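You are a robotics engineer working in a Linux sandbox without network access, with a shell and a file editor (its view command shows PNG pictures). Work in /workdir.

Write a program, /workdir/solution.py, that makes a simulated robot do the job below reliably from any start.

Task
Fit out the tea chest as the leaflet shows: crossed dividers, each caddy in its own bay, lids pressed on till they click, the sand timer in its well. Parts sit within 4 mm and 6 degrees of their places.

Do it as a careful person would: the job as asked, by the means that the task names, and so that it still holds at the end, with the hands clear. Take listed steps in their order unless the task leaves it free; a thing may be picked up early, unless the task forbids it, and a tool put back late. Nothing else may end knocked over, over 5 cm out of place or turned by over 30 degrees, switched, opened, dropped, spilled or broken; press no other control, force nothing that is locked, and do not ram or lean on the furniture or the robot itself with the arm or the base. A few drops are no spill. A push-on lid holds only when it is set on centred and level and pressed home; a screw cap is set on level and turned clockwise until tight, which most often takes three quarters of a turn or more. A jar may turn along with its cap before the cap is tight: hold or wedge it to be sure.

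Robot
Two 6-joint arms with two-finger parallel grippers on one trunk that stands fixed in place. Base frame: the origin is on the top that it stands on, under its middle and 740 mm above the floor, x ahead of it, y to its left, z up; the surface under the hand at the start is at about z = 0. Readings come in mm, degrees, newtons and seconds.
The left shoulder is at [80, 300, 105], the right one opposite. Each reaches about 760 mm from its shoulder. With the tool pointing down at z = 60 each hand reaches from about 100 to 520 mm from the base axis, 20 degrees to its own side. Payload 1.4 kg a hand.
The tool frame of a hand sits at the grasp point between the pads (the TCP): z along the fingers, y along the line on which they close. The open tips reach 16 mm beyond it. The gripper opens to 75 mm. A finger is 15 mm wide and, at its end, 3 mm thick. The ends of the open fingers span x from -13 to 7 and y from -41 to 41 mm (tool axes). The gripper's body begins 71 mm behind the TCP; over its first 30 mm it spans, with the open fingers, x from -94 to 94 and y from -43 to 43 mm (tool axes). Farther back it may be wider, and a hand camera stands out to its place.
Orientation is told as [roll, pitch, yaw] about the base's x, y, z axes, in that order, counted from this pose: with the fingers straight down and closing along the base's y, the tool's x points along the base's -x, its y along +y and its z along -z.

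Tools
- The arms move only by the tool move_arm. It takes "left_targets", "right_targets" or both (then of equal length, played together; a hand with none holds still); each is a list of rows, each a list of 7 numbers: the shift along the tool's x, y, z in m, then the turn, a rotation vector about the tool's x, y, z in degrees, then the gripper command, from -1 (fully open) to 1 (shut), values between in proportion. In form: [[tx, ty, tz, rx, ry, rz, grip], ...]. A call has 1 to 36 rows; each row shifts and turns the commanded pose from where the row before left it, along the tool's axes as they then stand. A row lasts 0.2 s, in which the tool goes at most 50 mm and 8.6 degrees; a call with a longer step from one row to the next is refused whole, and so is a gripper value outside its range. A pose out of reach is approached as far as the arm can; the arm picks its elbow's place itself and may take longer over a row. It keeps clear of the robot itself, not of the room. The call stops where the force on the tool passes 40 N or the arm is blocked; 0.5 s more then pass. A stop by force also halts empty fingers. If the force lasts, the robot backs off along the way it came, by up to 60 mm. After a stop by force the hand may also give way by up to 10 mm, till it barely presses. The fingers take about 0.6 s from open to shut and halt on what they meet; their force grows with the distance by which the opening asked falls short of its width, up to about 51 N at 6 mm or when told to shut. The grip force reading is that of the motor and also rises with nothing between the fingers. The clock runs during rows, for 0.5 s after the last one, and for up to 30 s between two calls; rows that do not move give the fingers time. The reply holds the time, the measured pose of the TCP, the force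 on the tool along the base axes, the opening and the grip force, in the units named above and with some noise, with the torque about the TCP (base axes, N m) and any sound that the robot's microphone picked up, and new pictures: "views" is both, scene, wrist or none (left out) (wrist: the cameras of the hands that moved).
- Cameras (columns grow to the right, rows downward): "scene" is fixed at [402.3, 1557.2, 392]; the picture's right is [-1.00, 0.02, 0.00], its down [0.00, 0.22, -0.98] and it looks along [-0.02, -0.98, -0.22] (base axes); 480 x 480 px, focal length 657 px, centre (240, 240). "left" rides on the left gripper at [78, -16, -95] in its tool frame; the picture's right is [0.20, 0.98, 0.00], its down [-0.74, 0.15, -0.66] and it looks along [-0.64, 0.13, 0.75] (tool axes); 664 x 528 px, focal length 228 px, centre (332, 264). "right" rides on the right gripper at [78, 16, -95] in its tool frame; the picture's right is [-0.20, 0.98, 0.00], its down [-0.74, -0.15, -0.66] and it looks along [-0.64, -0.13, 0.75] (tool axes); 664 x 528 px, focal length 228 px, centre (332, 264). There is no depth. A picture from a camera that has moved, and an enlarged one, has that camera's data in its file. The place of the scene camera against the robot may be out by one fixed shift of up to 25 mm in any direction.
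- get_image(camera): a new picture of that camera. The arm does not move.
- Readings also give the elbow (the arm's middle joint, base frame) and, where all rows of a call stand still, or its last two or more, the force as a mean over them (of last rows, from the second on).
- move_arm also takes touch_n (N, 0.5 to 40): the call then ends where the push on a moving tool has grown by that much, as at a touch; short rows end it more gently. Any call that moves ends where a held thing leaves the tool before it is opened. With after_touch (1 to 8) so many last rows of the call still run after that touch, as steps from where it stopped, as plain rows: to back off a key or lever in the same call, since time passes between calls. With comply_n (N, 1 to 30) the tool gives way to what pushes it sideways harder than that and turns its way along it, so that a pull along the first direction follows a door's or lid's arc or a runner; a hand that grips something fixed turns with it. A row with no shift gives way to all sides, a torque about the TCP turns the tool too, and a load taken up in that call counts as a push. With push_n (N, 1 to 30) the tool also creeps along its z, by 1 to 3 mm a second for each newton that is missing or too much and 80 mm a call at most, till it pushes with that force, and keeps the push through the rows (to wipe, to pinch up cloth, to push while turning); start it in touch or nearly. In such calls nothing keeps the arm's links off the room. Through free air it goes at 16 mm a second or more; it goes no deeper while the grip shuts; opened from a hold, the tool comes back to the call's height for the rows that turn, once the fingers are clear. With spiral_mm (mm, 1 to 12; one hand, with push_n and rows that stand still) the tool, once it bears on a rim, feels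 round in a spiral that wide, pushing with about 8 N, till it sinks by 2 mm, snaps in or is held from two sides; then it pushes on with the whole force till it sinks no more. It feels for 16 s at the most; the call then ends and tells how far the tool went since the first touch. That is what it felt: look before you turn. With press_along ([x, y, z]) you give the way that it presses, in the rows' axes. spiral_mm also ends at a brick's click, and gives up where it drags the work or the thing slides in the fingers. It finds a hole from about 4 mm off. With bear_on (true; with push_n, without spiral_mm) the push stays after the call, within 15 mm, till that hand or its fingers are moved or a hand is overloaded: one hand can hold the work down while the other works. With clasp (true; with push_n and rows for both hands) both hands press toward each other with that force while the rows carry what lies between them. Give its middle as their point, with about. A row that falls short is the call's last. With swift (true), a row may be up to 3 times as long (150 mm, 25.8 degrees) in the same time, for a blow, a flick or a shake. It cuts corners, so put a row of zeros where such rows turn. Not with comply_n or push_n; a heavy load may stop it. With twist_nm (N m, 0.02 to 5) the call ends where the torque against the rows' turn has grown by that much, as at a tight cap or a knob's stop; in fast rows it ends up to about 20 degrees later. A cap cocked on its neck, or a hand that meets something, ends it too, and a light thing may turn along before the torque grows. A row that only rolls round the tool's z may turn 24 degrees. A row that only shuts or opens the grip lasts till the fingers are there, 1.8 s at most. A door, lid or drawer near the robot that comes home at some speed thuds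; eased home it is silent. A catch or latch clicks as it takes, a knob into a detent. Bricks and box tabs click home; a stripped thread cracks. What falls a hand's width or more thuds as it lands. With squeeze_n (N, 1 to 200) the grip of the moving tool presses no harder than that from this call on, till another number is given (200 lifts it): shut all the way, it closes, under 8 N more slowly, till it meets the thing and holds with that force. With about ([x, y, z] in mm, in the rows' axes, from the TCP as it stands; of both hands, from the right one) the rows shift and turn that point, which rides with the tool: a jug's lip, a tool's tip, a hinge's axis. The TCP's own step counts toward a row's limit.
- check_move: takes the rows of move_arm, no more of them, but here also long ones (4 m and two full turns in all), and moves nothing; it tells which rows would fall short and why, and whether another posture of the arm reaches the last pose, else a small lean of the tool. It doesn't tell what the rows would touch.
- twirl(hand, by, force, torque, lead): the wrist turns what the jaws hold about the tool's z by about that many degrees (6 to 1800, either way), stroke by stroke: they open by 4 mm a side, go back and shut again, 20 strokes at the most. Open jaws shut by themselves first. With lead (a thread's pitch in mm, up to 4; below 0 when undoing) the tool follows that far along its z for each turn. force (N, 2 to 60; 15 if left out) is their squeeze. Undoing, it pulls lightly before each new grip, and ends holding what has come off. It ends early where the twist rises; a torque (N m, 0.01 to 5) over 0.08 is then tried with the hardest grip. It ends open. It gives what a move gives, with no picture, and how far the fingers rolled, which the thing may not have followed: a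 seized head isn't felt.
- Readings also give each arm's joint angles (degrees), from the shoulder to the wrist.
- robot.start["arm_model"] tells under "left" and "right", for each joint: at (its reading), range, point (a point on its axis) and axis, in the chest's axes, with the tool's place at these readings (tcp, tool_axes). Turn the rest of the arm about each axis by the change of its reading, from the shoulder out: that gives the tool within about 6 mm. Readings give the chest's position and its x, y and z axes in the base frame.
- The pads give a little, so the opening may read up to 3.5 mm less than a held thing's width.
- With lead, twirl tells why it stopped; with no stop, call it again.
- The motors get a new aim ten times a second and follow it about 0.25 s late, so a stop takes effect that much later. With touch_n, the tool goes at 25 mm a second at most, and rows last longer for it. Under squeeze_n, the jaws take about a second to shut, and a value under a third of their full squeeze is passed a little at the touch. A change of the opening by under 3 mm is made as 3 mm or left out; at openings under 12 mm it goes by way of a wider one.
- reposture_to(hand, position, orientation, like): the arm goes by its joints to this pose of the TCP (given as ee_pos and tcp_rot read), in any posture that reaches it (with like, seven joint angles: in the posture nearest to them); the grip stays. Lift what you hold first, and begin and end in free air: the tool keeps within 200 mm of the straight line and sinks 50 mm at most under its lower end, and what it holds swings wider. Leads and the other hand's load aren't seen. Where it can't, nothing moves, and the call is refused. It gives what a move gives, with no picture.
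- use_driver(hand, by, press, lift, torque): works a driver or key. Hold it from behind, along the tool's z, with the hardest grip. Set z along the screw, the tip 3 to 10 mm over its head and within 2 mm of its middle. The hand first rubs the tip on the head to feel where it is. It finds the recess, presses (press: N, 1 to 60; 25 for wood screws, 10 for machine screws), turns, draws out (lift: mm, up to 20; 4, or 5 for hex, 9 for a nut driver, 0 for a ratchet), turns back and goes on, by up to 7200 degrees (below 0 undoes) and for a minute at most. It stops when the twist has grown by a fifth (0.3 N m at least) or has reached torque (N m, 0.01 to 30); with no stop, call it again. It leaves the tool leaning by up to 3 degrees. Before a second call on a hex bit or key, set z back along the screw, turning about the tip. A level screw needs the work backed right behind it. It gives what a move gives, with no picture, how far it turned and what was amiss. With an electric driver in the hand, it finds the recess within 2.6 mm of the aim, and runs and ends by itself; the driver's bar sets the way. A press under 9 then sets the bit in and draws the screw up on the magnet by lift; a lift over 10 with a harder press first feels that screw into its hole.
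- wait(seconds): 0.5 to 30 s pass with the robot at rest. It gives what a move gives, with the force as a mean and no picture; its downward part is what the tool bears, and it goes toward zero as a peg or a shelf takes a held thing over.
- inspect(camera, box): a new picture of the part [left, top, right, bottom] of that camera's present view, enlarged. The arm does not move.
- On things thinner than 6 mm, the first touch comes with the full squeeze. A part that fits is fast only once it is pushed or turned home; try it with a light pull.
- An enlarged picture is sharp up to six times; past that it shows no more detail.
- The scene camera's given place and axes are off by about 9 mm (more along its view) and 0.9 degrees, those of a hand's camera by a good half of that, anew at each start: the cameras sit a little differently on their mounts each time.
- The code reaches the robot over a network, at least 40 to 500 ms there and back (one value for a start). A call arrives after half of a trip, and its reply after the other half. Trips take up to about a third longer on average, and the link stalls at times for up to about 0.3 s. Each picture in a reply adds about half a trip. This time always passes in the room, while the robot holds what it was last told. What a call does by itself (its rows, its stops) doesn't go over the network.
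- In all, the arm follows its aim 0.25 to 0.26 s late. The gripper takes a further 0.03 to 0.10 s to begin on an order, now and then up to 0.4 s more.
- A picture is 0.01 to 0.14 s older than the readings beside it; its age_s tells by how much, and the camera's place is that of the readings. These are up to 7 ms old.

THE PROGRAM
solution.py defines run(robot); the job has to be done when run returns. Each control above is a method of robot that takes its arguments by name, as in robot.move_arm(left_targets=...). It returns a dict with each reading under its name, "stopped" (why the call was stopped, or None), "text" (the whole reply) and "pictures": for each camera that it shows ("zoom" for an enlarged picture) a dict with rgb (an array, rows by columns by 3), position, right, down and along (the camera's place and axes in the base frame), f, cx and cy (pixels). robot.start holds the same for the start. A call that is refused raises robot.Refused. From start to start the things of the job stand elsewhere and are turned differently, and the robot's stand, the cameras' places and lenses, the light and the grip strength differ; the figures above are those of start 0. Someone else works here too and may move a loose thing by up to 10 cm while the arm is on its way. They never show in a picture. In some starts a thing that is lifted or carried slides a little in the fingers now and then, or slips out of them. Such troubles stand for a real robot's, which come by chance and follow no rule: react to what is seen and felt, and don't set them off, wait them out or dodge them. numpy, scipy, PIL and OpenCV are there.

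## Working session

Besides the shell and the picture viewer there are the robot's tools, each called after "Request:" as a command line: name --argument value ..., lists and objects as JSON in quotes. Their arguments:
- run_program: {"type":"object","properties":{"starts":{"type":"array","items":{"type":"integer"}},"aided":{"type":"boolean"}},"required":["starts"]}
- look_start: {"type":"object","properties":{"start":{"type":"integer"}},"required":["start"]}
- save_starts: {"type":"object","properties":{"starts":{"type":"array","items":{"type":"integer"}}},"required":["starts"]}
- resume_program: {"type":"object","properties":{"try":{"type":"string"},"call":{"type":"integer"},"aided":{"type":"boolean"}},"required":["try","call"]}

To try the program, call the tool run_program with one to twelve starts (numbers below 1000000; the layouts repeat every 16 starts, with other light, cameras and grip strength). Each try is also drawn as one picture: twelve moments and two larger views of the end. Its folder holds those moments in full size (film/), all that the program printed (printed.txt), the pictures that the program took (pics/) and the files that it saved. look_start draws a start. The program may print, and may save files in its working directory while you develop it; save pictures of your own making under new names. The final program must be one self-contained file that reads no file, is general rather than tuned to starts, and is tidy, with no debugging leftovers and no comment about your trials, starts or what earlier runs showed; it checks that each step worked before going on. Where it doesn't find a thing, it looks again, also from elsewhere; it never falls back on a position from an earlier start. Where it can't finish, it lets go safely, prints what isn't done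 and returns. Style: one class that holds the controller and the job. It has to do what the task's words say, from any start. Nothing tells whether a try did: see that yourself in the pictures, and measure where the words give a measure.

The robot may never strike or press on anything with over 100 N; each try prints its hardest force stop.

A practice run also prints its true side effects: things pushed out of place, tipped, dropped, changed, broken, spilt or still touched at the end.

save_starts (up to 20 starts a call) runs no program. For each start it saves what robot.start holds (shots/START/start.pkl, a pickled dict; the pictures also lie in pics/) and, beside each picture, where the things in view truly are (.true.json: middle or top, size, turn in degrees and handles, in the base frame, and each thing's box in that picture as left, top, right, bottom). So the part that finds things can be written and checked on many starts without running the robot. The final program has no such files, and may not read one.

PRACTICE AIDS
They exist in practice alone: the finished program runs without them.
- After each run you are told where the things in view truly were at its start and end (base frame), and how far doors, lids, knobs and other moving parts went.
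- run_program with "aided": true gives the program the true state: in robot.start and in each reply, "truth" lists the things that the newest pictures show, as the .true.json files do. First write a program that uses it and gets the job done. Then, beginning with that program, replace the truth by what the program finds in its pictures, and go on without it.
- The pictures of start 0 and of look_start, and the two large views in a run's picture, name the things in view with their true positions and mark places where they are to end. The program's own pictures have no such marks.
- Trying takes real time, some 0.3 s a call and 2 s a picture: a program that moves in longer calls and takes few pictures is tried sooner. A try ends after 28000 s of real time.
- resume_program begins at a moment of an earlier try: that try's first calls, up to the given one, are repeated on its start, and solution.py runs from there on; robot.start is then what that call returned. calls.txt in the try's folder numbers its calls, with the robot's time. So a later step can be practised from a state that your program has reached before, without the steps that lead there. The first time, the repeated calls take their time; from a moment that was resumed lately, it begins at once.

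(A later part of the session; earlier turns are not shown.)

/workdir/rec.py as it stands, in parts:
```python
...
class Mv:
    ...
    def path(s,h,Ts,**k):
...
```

```bash
cd /workdir && cmp solution.py final_v2.py && cmp solution.py runs/059_start317/solution.py && echo same; for d in runs/058_* runs/059_*; do echo "$d printed: $(wc -c < $d/printed.txt) pics: $(ls $d/pics 2>/dev/null | wc -l)"; done; ls runs/059_start313 runs/059_start313/film; ls runs/059_start313/pics | head; sed -n 775,783p solution.py; grep -n "BAYS\|WELL" solution.py | head
cat > /tmp/chk.py <<'E'
import numpy as np
T={
306:((385,153,18),[(363,147,18),(363,147,-72)],[(326,167,19),(384,184,21),(343,109,18),(402,126,18)],(449,174)),
307:((390,-246,74),[(383,-268,74),(383,-268,-16)],[(347,-289,74),(364,-233,73),(404,-304,76),(420,-249,74)],(407,-182)),
308:((344,177,-111),[(351,198,-111),(351,198,-21)],[(389,216,-111),(369,160,-112),(334,237,-111),(314,182,-110)],(319,116)),
309:((376,96,26),[(355,87,26),(356,87,-64)],[(318,101,26),(370,125,25),(342,46,28),(396,75,26)],(437,127)),
310:((384,168,-42),[(367,183,-42),(367,183,48)],[(364,225,-42),(410,184,-43),(326,181,-42),(369,142,-44)],(435,123)),
311:((435,125,147),[(454,114,-33),(454,113,57)],[(465,73,147),(412,105,147),(495,122,149),(444,154,147)],(378,162)),
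312:((320,77,27),[(300,67,27),(300,67,-63)],[(260,81,26),(312,107,27),(285,28,27),(341,53,28)],(380,106)),
313:((262,338,-60),[(250,358,-60),(250,358,30)],[(260,396,-60),(289,348,-60),(210,367,-60),(240,317,-62)],(295,280)),
314:((272,-340,105),[(277,-362,-75),(277,-362,15)],[(255,-398,106),(241,-341,105),(313,-384,105),(300,-326,105)],(253,-275)),
315:((378,146,-42),[(361,161,-42),(361,161,48)],[(357,203,-41),(403,163,-42),(320,160,-41),(361,118,-42)],(428,101)),
316:((365,-134,87),[(364,-157,87),(364,-156,-3)],[(334,-185,87),(335,-126,87),(392,-187,87),(395,-128,86)],(368,-66)),
317:((350,-206,178),[(373,-207,-2),(372,-207,88)],[(400,-236,178),(341,-236,177),(405,-177,177),(345,-178,-180)],(282,-204)),
}
for s,(c,d,k,t) in T.items():
    a=np.radians(c[2]);R=np.array([[np.cos(a),np.sin(a)],[-np.sin(a),np.cos(a)]])
    L=lambda p:np.round(R@(np.array(p[:2])-c[:2]),1)
    print(s,'div',[tuple(map(float,L(p))) for p in d],'cad',[(*map(float,L(p)),(p[2]-c[2]+180)%360-180) for p in k],'timer',L(t))
E
python /tmp/chk.py
```

```text
same
runs/058_start306 printed: 0 pics: 0
runs/058_start307 printed: 0 pics: 0
runs/058_start308 printed: 0 pics: 0
runs/058_start309 printed: 0 pics: 0
runs/058_start310 printed: 0 pics: 0
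runs/058_start311 printed: 0 pics: 0
runs/059_start312 printed: 0 pics: 332
runs/059_start313 printed: 0 pics: 416
runs/059_start314 printed: 0 pics: 354
runs/059_start315 printed: 0 pics: 396
runs/059_start316 printed: 0 pics: 410
runs/059_start317 printed: 0 pics: 350
runs/059_start313:
calls.txt
film
film.png
pics
printed.txt
solution.py

runs/059_start313/film:
00_0s.png
01_37s.png
02_70s.png
03_114s.png
04_148s.png
05_207s.png
06_258s.png
07_365s.png
08_455s.png
09_630s.png
10_739s.png
11_842s.png
000_left.json
000_left.png
000_right.json
000_right.png
000_scene.json
000_scene.png
005_left.json
005_left.png
007_left.json
007_left.png
SEATS = {  # in the leaflet's order: what carries each part, and where
    **{name: ("chest", shift(z=CHEST_FLOOR) @ turn(Z, yaw)) for name, yaw in zip(DIVIDERS, (0, 90))},
    **{name: ("chest", shift(x * BAY, y * BAY, CHEST_FLOOR))
       for name, (x, y) in zip(CADDIES, ((-1, 1), (1, 1), (-1, -1), (1, -1)))},
    **{name: (caddy, shift(z=67)) for name, caddy in zip(LIDS, CADDIES)},
    TIMER: ("chest", shift(WELL_X, 0, CHEST_FLOOR)),
}


211:CHEST_FLOOR, CHEST_RIM, WELL_RIM, WELL_X, BAY, DIVIDER_END = 9.0, 52.0, 34.0, 90.0, 29.5, 60.5
219:              block("mahogany", (outer, end), full, (0, WELL_RIM))]
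220:    edges = [frame(full, full, CHEST_RIM), ring(14.9, WELL_RIM, x=WELL_X, count=28),
222:             line(*[(x, y, WELL_RIM) for x, y in
228:                  ((-outer, 10, CHEST_RIM), (outer, WELL_RIM, CHEST_RIM), (end, 10, WELL_RIM))]
780:    TIMER: ("chest", shift(WELL_X, 0, CHEST_FLOOR)),
306 div [(-22.8, 1.1), (-22.8, 1.1)] cad [(-51.8, 31.5, 1), (8.6, 29.8, 3), (-53.5, -28.9, 0), (7.8, -30.9, 0)] timer [67.4  0.2]
307 div [(-23.1, 0.7), (-23.1, 0.7)] cad [(-53.2, 29.5, 0), (5.3, 28.6, -1), (-51.9, -29.4, 2), (5.4, -29.7, 0)] timer [66.2  1.3]
308 div [(-22.1, -1.0), (-22.1, -1.0)] cad [(-52.5, 28.0, 0), (6.9, 29.4, -1), (-52.4, -30.8, 0), (6.1, -29.8, 1)] timer [65.9 -1.5]
309 div [(-22.8, 1.1), (-21.9, 0.7)] cad [(-49.9, 29.9, 0), (7.3, 28.7, -1), (-52.5, -30.0, 2), (8.8, -27.6, 0)] timer [68.4  1.1]
310 div [(-22.7, -0.2), (-22.7, -0.2)] cad [(-53.0, 29.0, 0), (8.6, 29.3, -1), (-51.8, -29.1, 0), (6.3, -29.4, -2)] timer [68.   0.7]
311 div [(-21.9, -1.1), (-22.5, -0.3)] cad [(-53.5, 27.3, 0), (8.4, 29.3, 0), (-52.0, -30.2, 2), (8.2, -29.2, 0)] timer [68.  0.]
312 div [(-22.4, 0.2), (-22.4, 0.2)] cad [(-51.6, 30.8, -1), (6.5, 30.4, 0), (-53.4, -27.8, 0), (7.8, -30.9, 1)] timer [66.6 -1.4]
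313 div [(-23.3, -0.4), (-23.3, -0.4)] cad [(-51.2, 27.3, 0), (4.8, 28.4, 0), (-51.1, -30.5, 0), (7.2, -29.6, -2)] timer [66.7 -0.4]
314 div [(-22.5, 0.9), (-22.5, 0.9)] cad [(-51.6, 31.4, 1), (7.1, 30.2, 0), (-53.1, -28.2, 0), (6.3, -30.7, 0)] timer [67.7  1.5]
315 div [(-22.7, -0.2), (-22.7, -0.2)] cad [(-53.7, 28.3, 1), (7.2, 29.4, 0), (-52.5, -28.4, 1), (6.1, -32.2, 0)] timer [67.3  0. ]
316 div [(-23.0, -0.2), (-22.0, -0.2)] cad [(-52.6, 28.3, 0), (6.4, 30.4, 0), (-51.5, -29.7, 0), (7.6, -29.6, -1)] timer [68.1  0.6]
317 div [(-23.0, 0.2), (-22.0, 0.2)] cad [(-51.0, 28.2, 0), (7.9, 30.3, -1), (-54.0, -30.9, -1), (6.0, -27.8, 2)] timer [68.   0.4]
```

View /workdir/runs/059_start313/film.png

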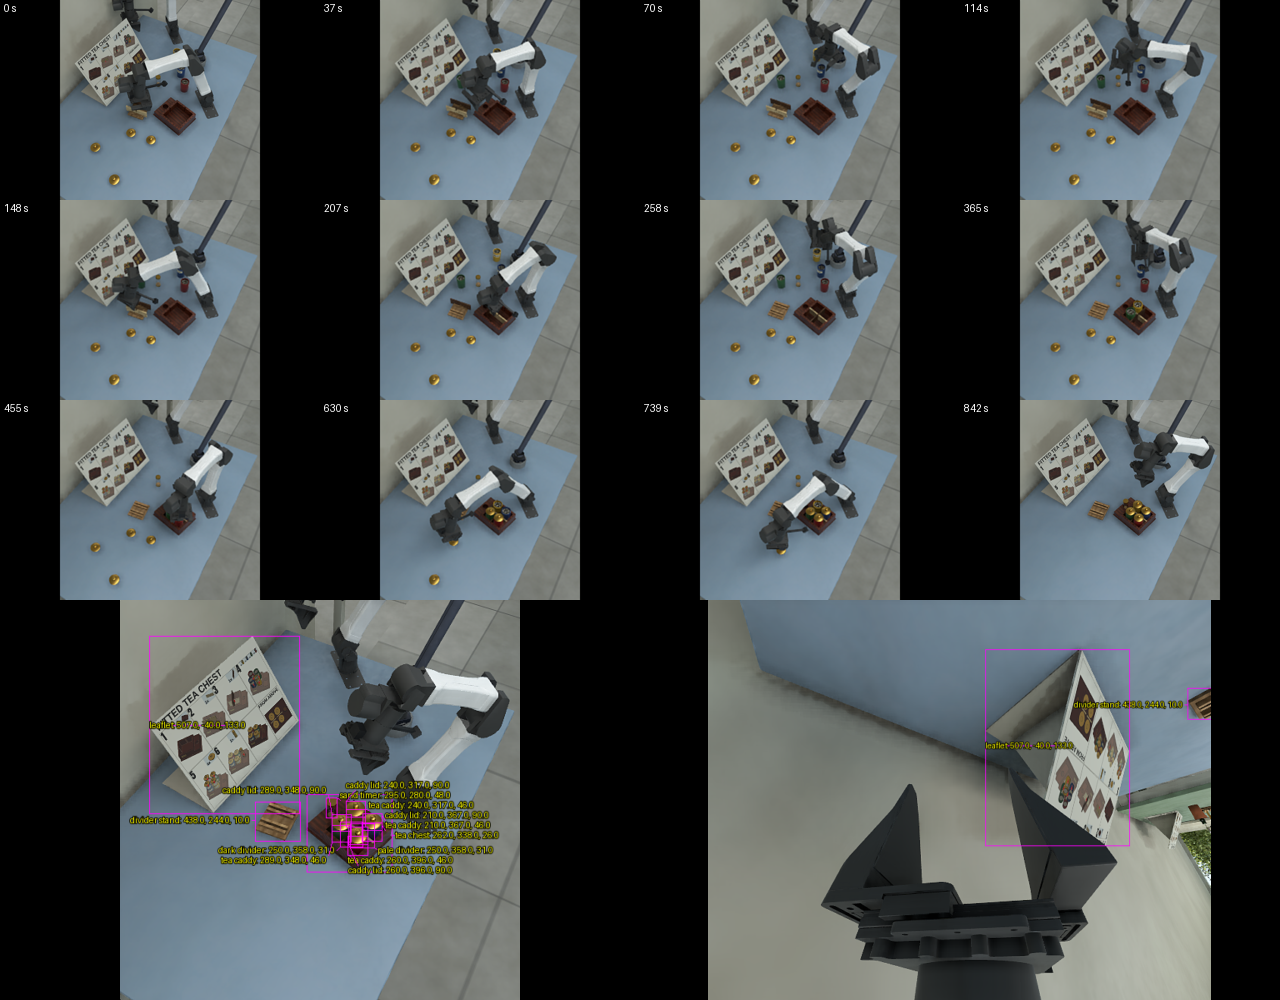

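```bash
cd /workdir && for d in runs/058_* runs/059_*; do echo "$d: $(grep get_image $d/calls.txt | awk '$2>0{printf "%d@%ds ", $1, $2}' | cut -c1-600)"; done; grep -n "get_image\|self.snap\|def hunt\|def look\|def glance\|def scan" solution.py; sed -n '/def hunt/,/^    def [a-z_]*(self.*):$/p' solution.py | head -60
```

```text
runs/058_start306: 4@5s 6@8s 8@11s 11@15s 13@18s 15@21s 18@27s 20@31s 22@33s 24@40s 26@44s 28@48s 30@51s 32@55s 34@58s 36@62s 38@65s 67@132s 75@145s 106@189s 141@237s 175@286s 209@335s 247@392s 293@458s 323@503s 347@538s 379@587s 394@615s 417@650s 448@698s 463@727s 487@764s 536@841s 
runs/058_start307: 4@6s 6@8s 8@11s 11@15s 13@18s 15@21s 18@26s 20@30s 22@33s 24@42s 26@46s 28@49s 30@52s 32@59s 34@62s 36@66s 38@69s 67@142s 75@155s 107@198s 143@250s 177@303s 216@362s 224@374s 235@391s 262@433s 296@482s 337@551s 366@606s 391@645s 436@714s 468@763s 498@808s 521@846s 569@922s 
runs/058_start308: 4@5s 6@9s 8@12s 11@18s 13@20s 15@23s 18@29s 20@34s 22@36s 24@42s 26@46s 28@51s 30@55s 32@58s 34@62s 36@65s 38@68s 73@152s 105@196s 156@263s 190@309s 232@364s 266@412s 312@479s 345@528s 377@574s 407@620s 430@655s 477@729s 
runs/058_start309: 4@5s 6@8s 8@11s 11@17s 13@19s 15@22s 18@28s 20@32s 22@34s 24@40s 26@42s 28@46s 30@48s 32@53s 34@56s 36@59s 38@63s 73@141s 105@181s 145@229s 179@271s 212@311s 246@351s 292@415s 323@454s 356@497s 387@542s 410@574s 458@647s 
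runs/058_start310: 4@6s 6@8s 8@11s 11@15s 13@18s 15@20s 18@25s 20@29s 22@31s 24@38s 26@41s 28@44s 30@48s 32@53s 34@56s 36@60s 38@63s 73@133s 107@177s 144@227s 182@277s 215@321s 252@366s 299@431s 330@471s 362@514s 394@557s 443@626s 
runs/058_start311: 4@6s 6@9s 8@12s 11@17s 13@19s 15@22s 18@28s 20@32s 22@34s 24@40s 26@44s 28@47s 30@52s 32@56s 34@59s 36@63s 38@66s 74@146s 129@223s 169@280s 203@325s 237@372s 245@386s 257@405s 290@453s 335@516s 367@564s 392@600s 422@646s 437@675s 461@711s 492@757s 507@787s 530@823s 576@891s 
runs/059_start312: 4@5s 6@8s 8@11s 11@15s 13@17s 15@20s 18@25s 20@29s 22@31s 24@38s 26@41s 28@44s 30@50s 32@53s 34@56s 36@60s 38@64s 73@144s 105@187s 146@243s 180@292s 218@348s 252@392s 297@462s 329@507s 361@551s 393@596s 442@675s 
runs/059_start313: 4@5s 6@7s 8@10s 11@14s 13@15s 15@18s 18@24s 20@28s 22@29s 24@36s 26@39s 28@42s 30@46s 32@50s 34@54s 36@57s 38@60s 75@144s 132@215s 168@261s 206@312s 244@362s 284@420s 333@484s 354@507s 388@551s 419@592s 443@626s 474@668s 499@704s 522@735s 573@807s 
runs/059_start314: 4@5s 6@7s 8@9s 11@13s 13@16s 15@19s 18@25s 20@29s 22@31s 24@41s 26@43s 28@46s 30@49s 32@52s 34@56s 36@59s 38@62s 73@137s 105@178s 185@276s 223@321s 257@366s 292@413s 338@476s 372@524s 404@568s 438@617s 485@684s 
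runs/059_start315: 4@5s 6@8s 8@11s 11@16s 13@19s 15@21s 18@27s 20@31s 22@33s 24@39s 26@42s 28@46s 30@50s 32@55s 34@58s 36@61s 38@65s 73@139s 105@181s 145@239s 183@291s 221@341s 262@392s 308@456s 339@502s 362@536s 394@584s 417@620s 448@665s 463@692s 486@726s 533@796s 
runs/059_start316: 4@6s 6@8s 8@11s 11@15s 13@19s 15@22s 18@28s 20@32s 22@34s 24@44s 26@47s 28@51s 30@54s 32@58s 34@64s 36@66s 38@70s 70@139s 72@145s 80@155s 112@196s 160@259s 198@315s 231@359s 258@400s 277@433s 289@453s 317@494s 342@533s 374@590s 420@661s 452@707s 484@753s 518@804s 566@881s 
runs/059_start317: 4@6s 6@9s 8@12s 11@17s 13@21s 15@24s 18@30s 20@35s 22@37s 24@48s 26@51s 28@55s 30@62s 32@65s 34@70s 36@74s 38@78s 74@167s 106@216s 146@279s 180@336s 214@389s 251@450s 288@516s 321@568s 353@621s 386@676s 417@726s 464@806s 
1074:        return self.robot.get_image(camera=self.arm.name)["pictures"][self.arm.name]
1076:    def look(self, picture=None):
1078:        view = make_view(picture or self.snap(), arm.gains)
1088:    def look_at(self, *parts, margin=15.0):
1349:    def hunt(self, views=()):
1375:    def look_out(self, swing):
1379:        picture = self.snap()
    def hunt(self, views=()):
        """Looks at ever new parts of the table till all lost things are found."""
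        arm = self.arm
        cells = table_shifts(780, 30) + (*arm.foot[:2, 3], 10)
        cells = cells[(cells[:, X] > -120) & (norm(cells - arm.foot[:3, 3], axis=1) < 790) & (self.gaps(cells) > 5)]
        odds = np.exp(-norm(cells - {**self.lost, **self.places}["chest"][:3, 3], axis=1) / 150)
        for name in self.lost.keys() & self.hints:
            odds += 20 * np.exp(-norm(cells[:, :2] - self.lost[name][:2, 3], axis=1) / 60)
        for count in range(36):
            if count % 12 == 0:
                self.dismissed, self.outlooks = [], []
            for name in [name for name in self.lost if name not in self.carriers]:
                self.find(name, views)
            if not self.lost:
                return
            for view in views:
                seen = in_sight(view, cells, self.screens(view, None))
                odds *= 1 - overlooked(view.camera, cells) * np.where(seen, 0.95, 0.2)
            postures = self.high_postures(arm.inward * SWINGS, 2000)
            gains = [overlooked(camera, cells) @ odds for camera in tool_at(arm, postures) @ arm.mount]
            self.stand_off(postures[np.argmax(gains)])
            views = [self.look()]
        raise Defeat("not found: " + ", ".join(self.lost))

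    # ------------------------------------------------------------------------ getting to know the table

    def look_out(self, swing):
```

```bash
cd /workdir && cat > /tmp/m.py <<'E'
import sys,glob,os
from PIL import Image,ImageDraw
def m(out,run,lo,hi,cols=8,w=200):
    fs=[f for f in sorted(glob.glob(f'runs/{run}/pics/*.png')) if lo<=int(os.path.basename(f)[:3])<=hi]
    rows=(len(fs)+cols-1)//cols
    im=Image.new('RGB',(cols*w,rows*w))
    for i,f in enumerate(fs):
        p=Image.open(f).convert('RGB');p.thumbnail((w,w));im.paste(p,((i%cols)*w,(i//cols)*w))
        ImageDraw.Draw(im).text(((i%cols)*w+2,(i//cols)*w+2),os.path.basename(f)[:-4],fill='yellow')
    im.save(out);print(out,len(fs))
m('/tmp/a316.png','059_start316',230,392)
m('/tmp/a313.png','059_start313',330,525,cols=10,w=170)
E
python /tmp/m.py
```

```text
/tmp/a316.png 54
/tmp/a313.png 61
```

View /tmp/a316.png

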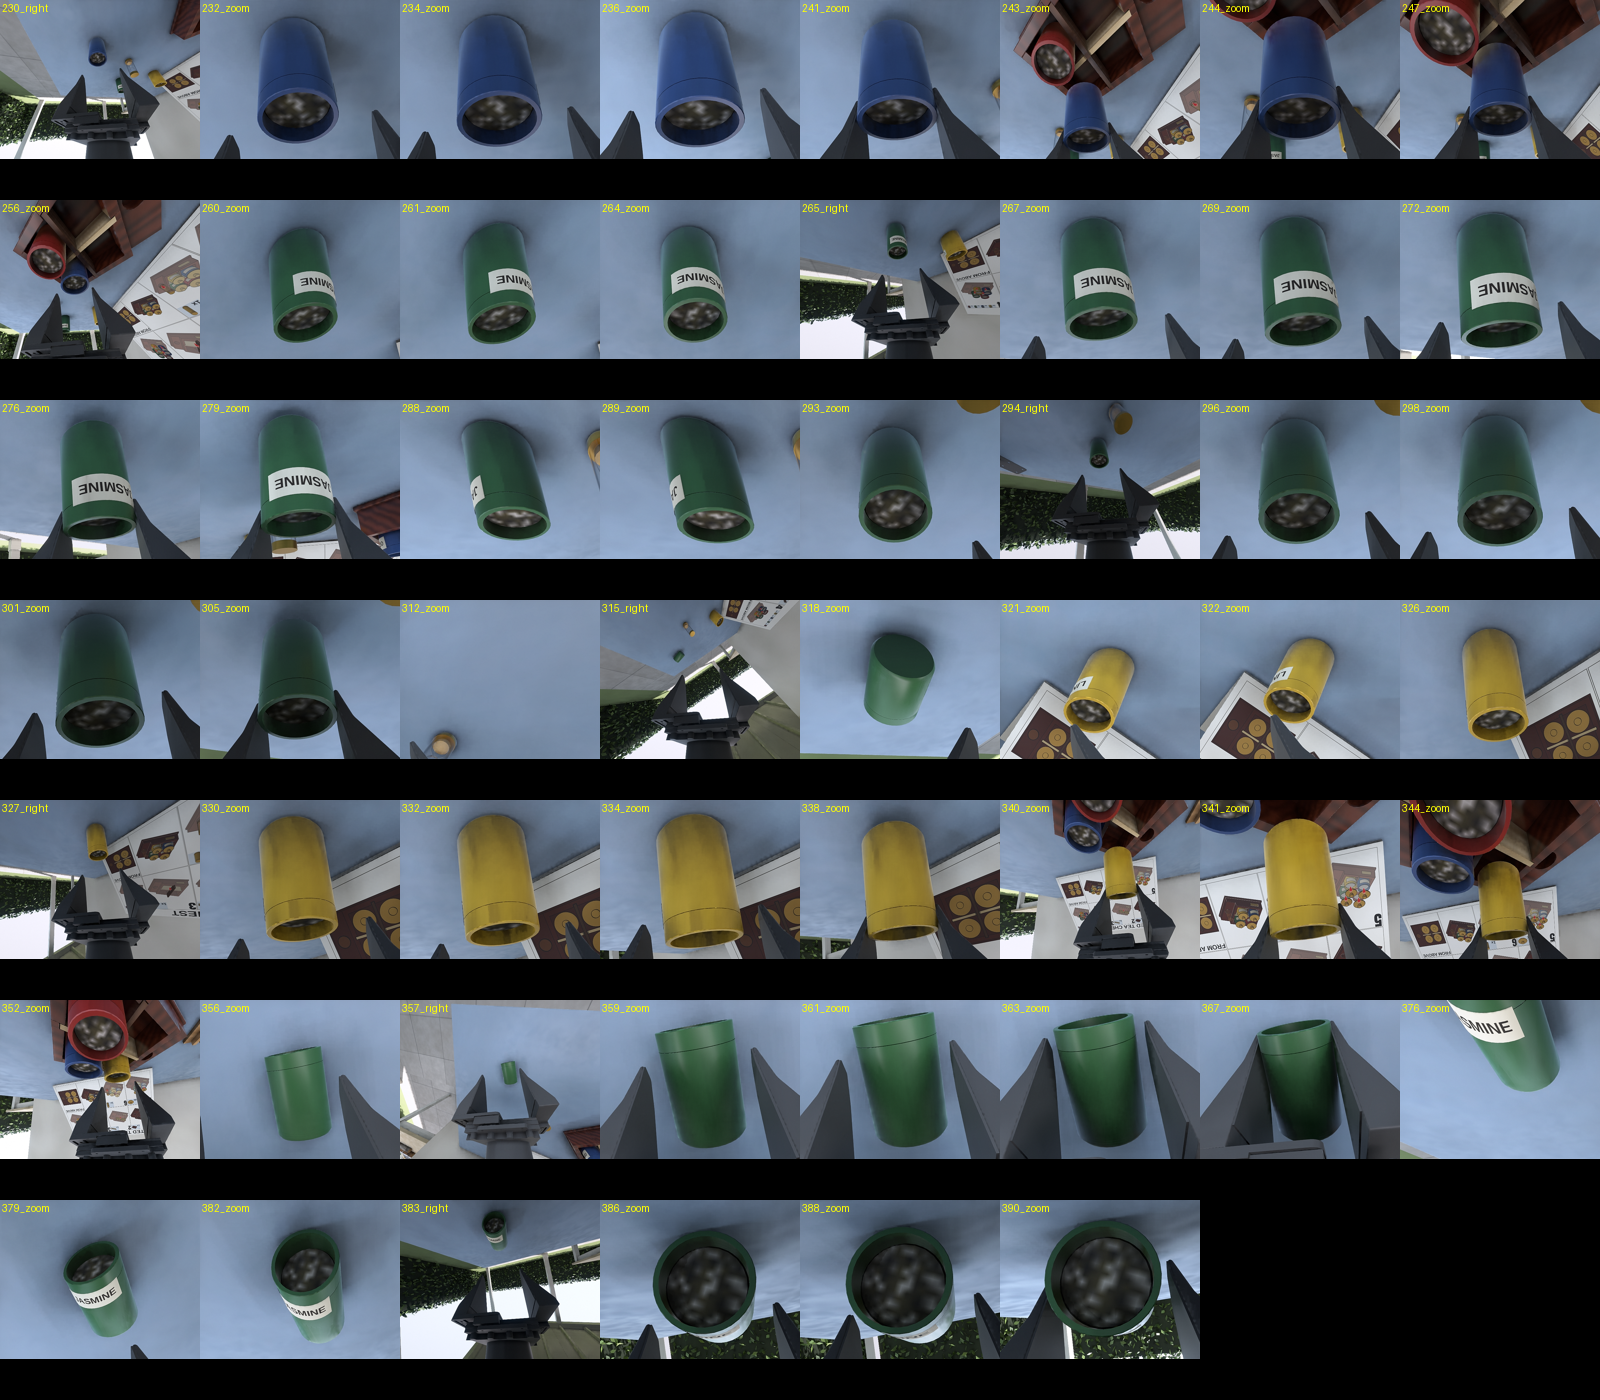

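View /tmp/a313.png

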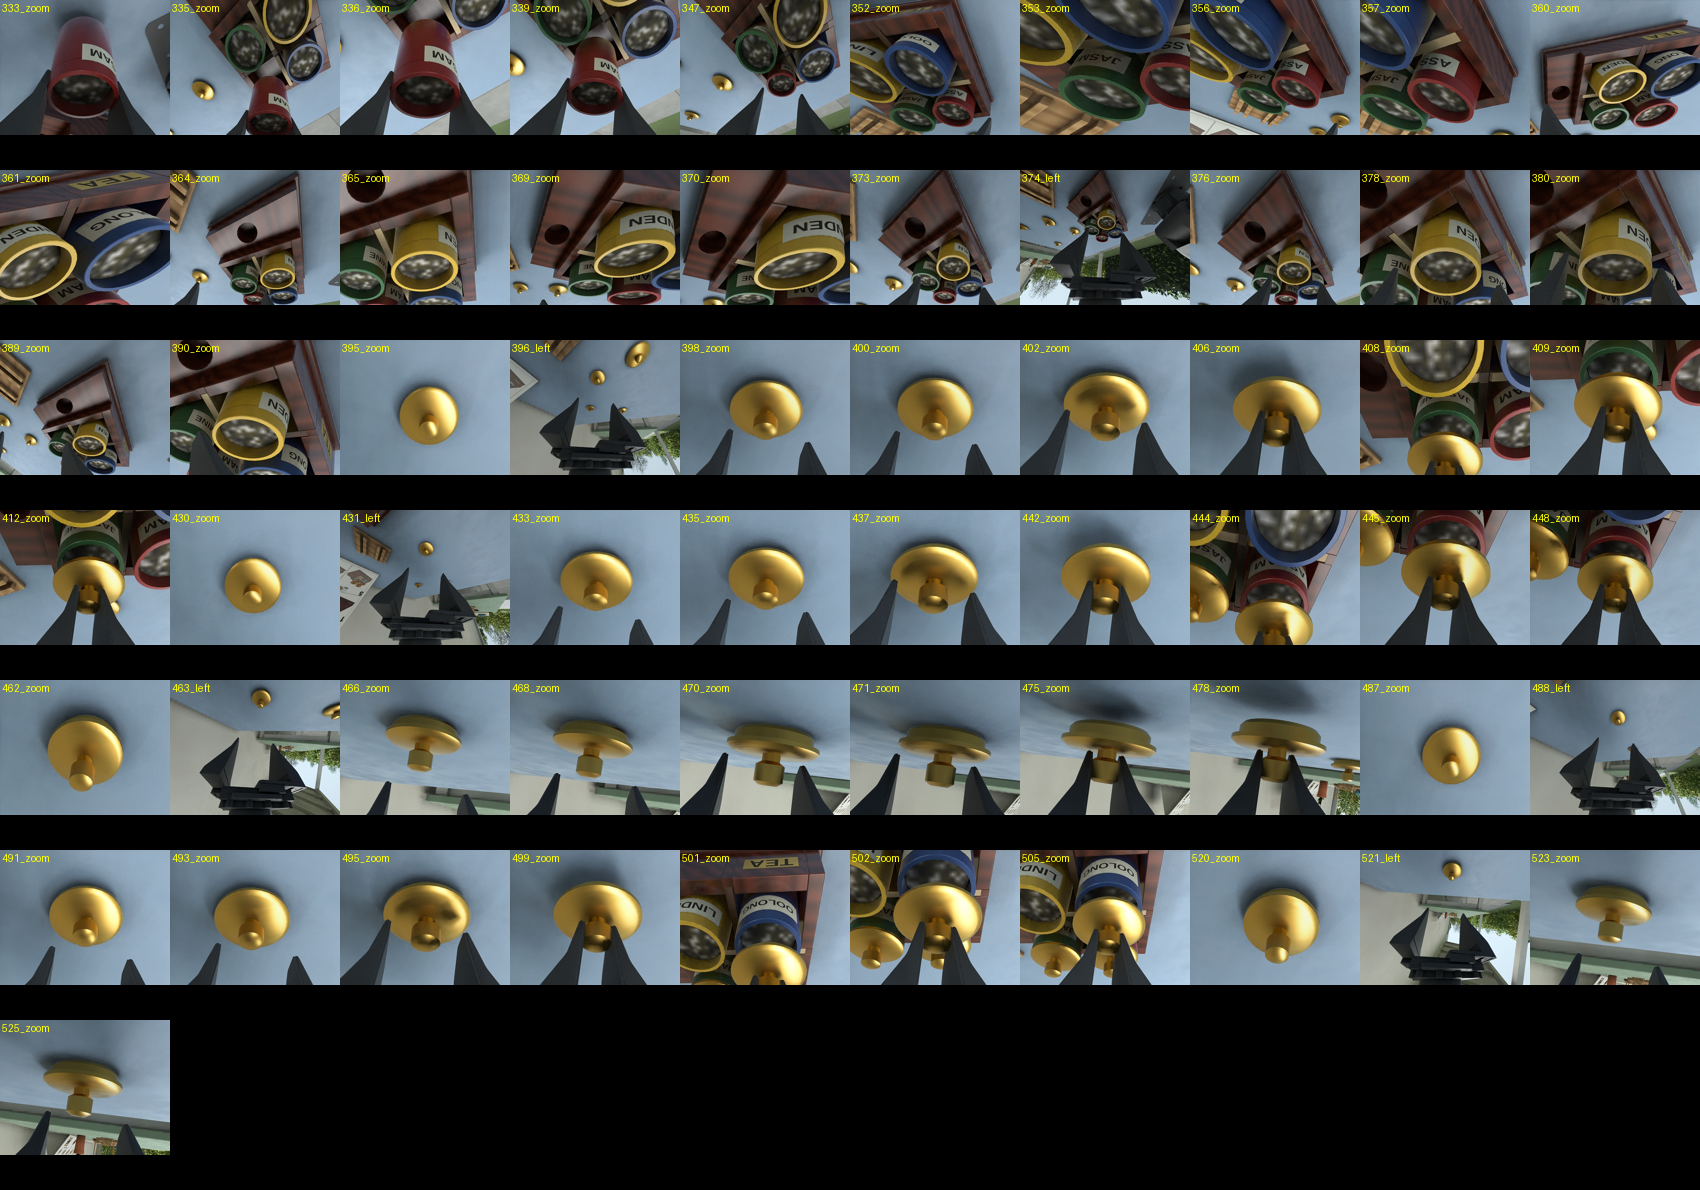

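```bash
cd /workdir && cat > /tmp/m2.py <<'E'
import glob,os
from PIL import Image,ImageDraw
def m(out,run,lo=45,hi=999,cols=16,w=110):
    fs=[f for f in sorted(glob.glob(f'runs/{run}/pics/*.png')) if lo<=int(os.path.basename(f)[:3])<=hi]
    h=int(w*.8);rows=(len(fs)+cols-1)//cols
    im=Image.new('RGB',(cols*w,rows*h))
    for i,f in enumerate(fs):
        p=Image.open(f).convert('RGB');p.thumbnail((w,h));im.paste(p,((i%cols)*w,(i//cols)*h))
        ImageDraw.Draw(im).text(((i%cols)*w+2,(i//cols)*h+2),os.path.basename(f)[:3],fill='yellow')
    im.save(out);print(out,len(fs))
for s in (312,314,315,317): m(f'/tmp/b{s}.png',f'059_start{s}')
E
python /tmp/m2.py; cmp solution.py runs/059_start317/solution.py && cmp solution.py runs/058_start306/solution.py && echo unchanged
```

```text
/tmp/b312.png 148
/tmp/b314.png 159
/tmp/b315.png 180
/tmp/b317.png 157
unchanged
```

View /tmp/b312.png

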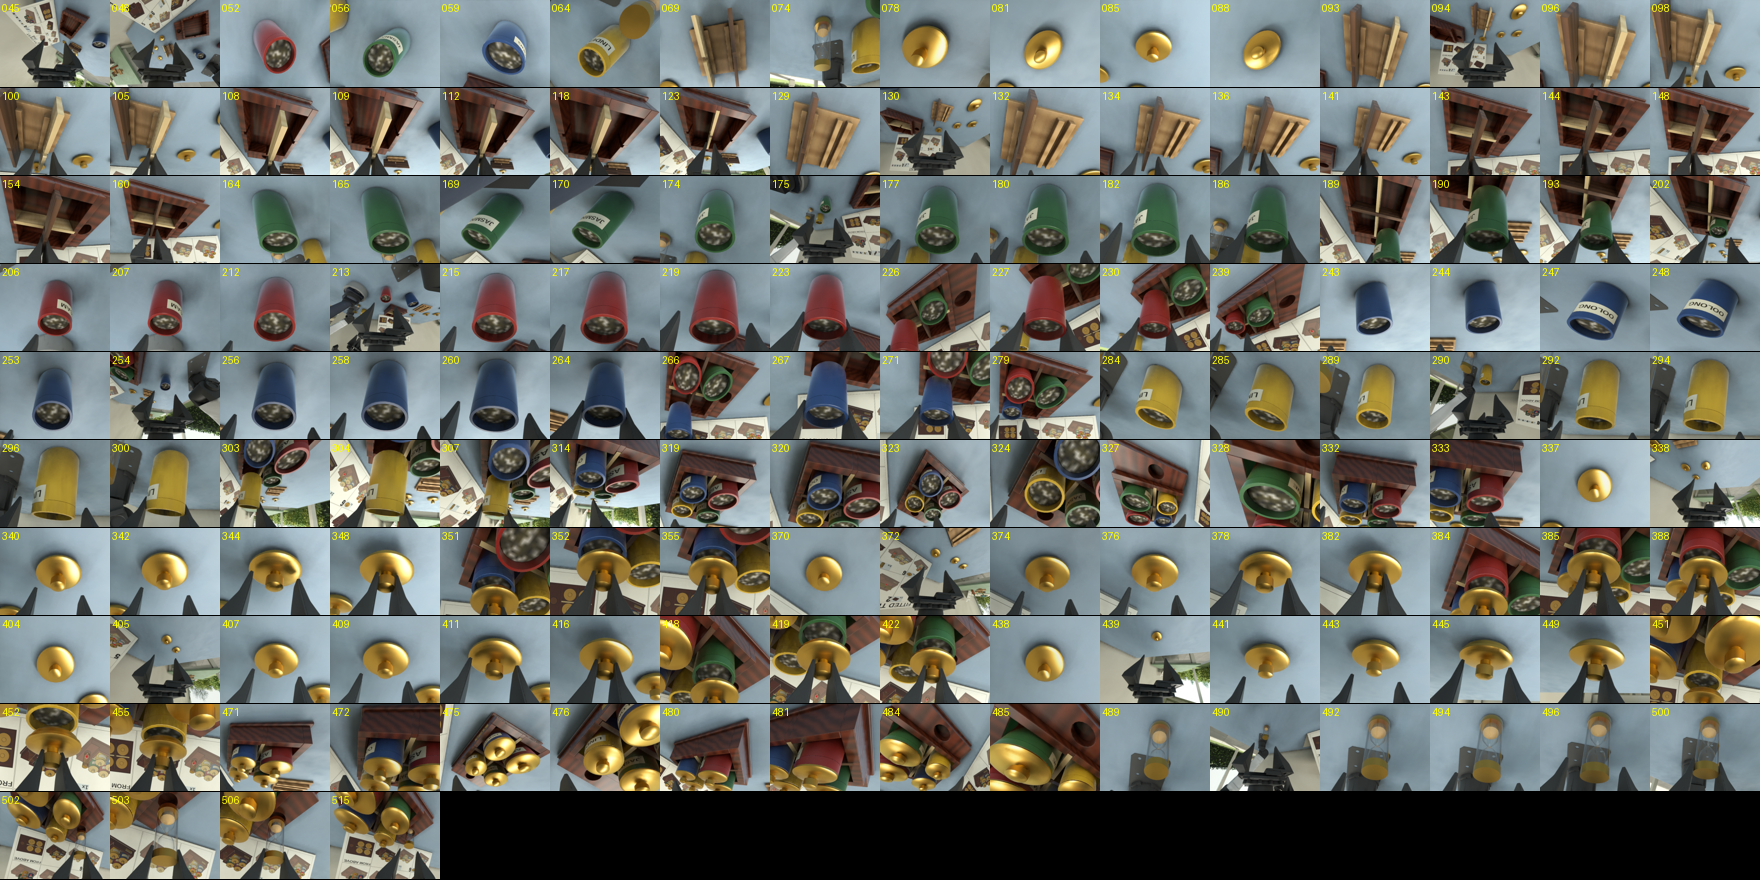

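View /tmp/b314.png

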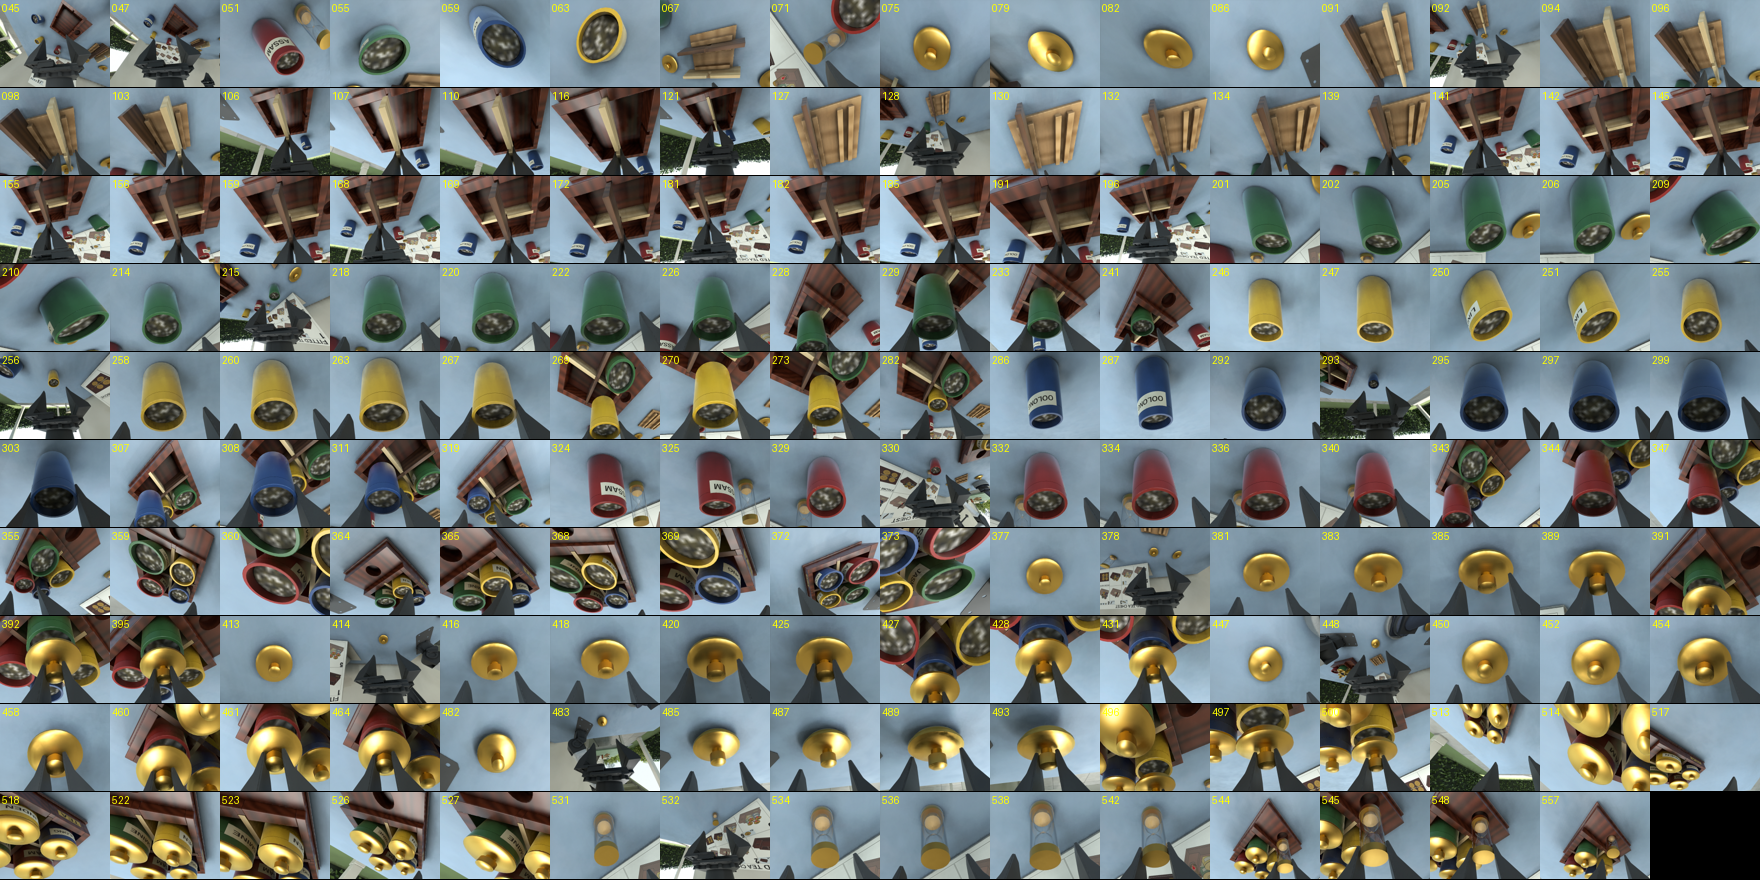

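View /tmp/b315.png

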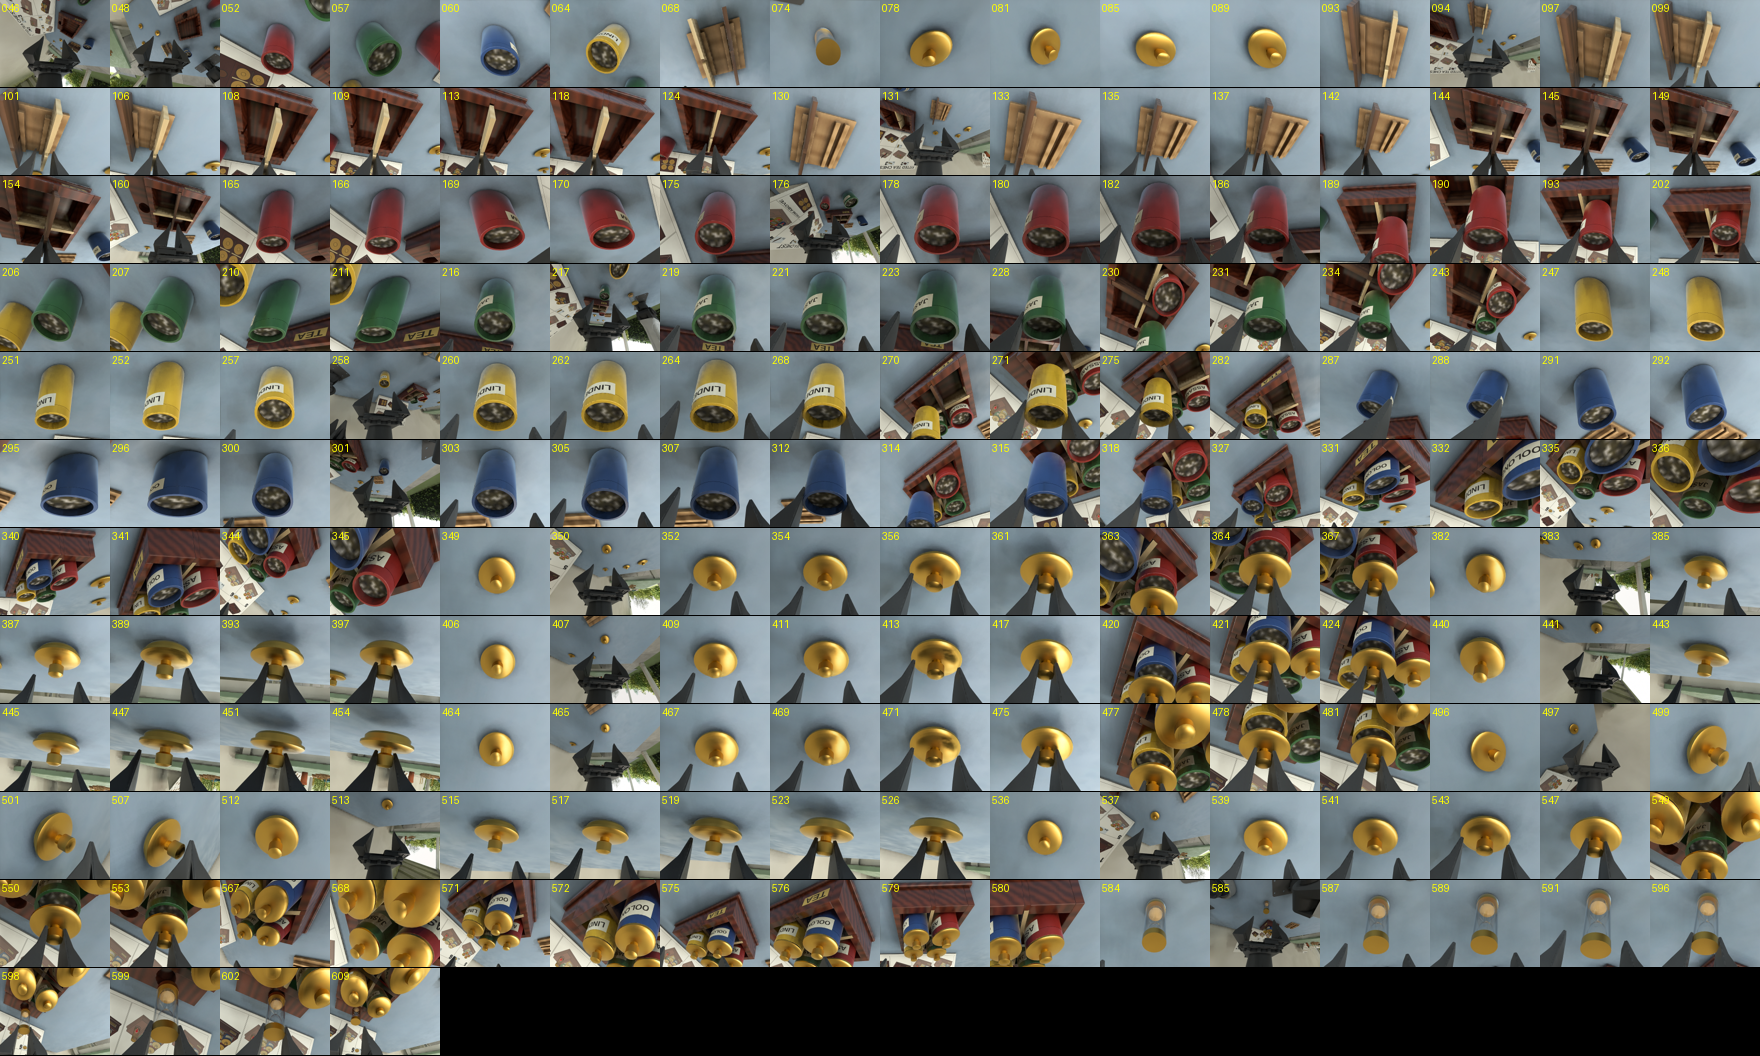

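View /tmp/b317.png

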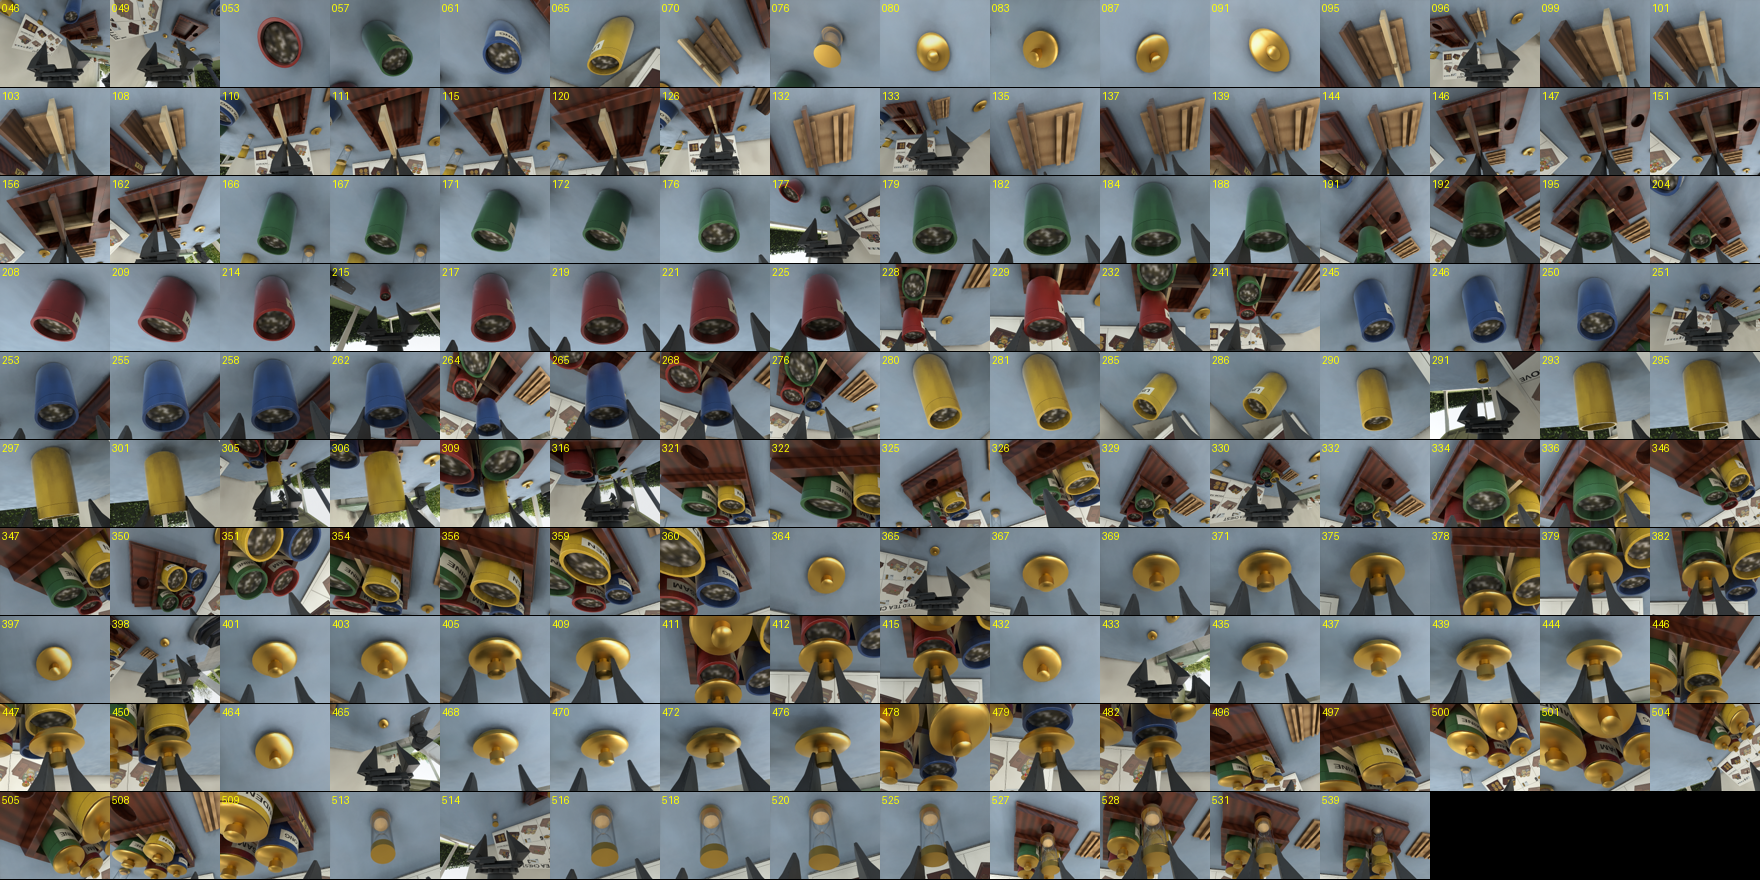

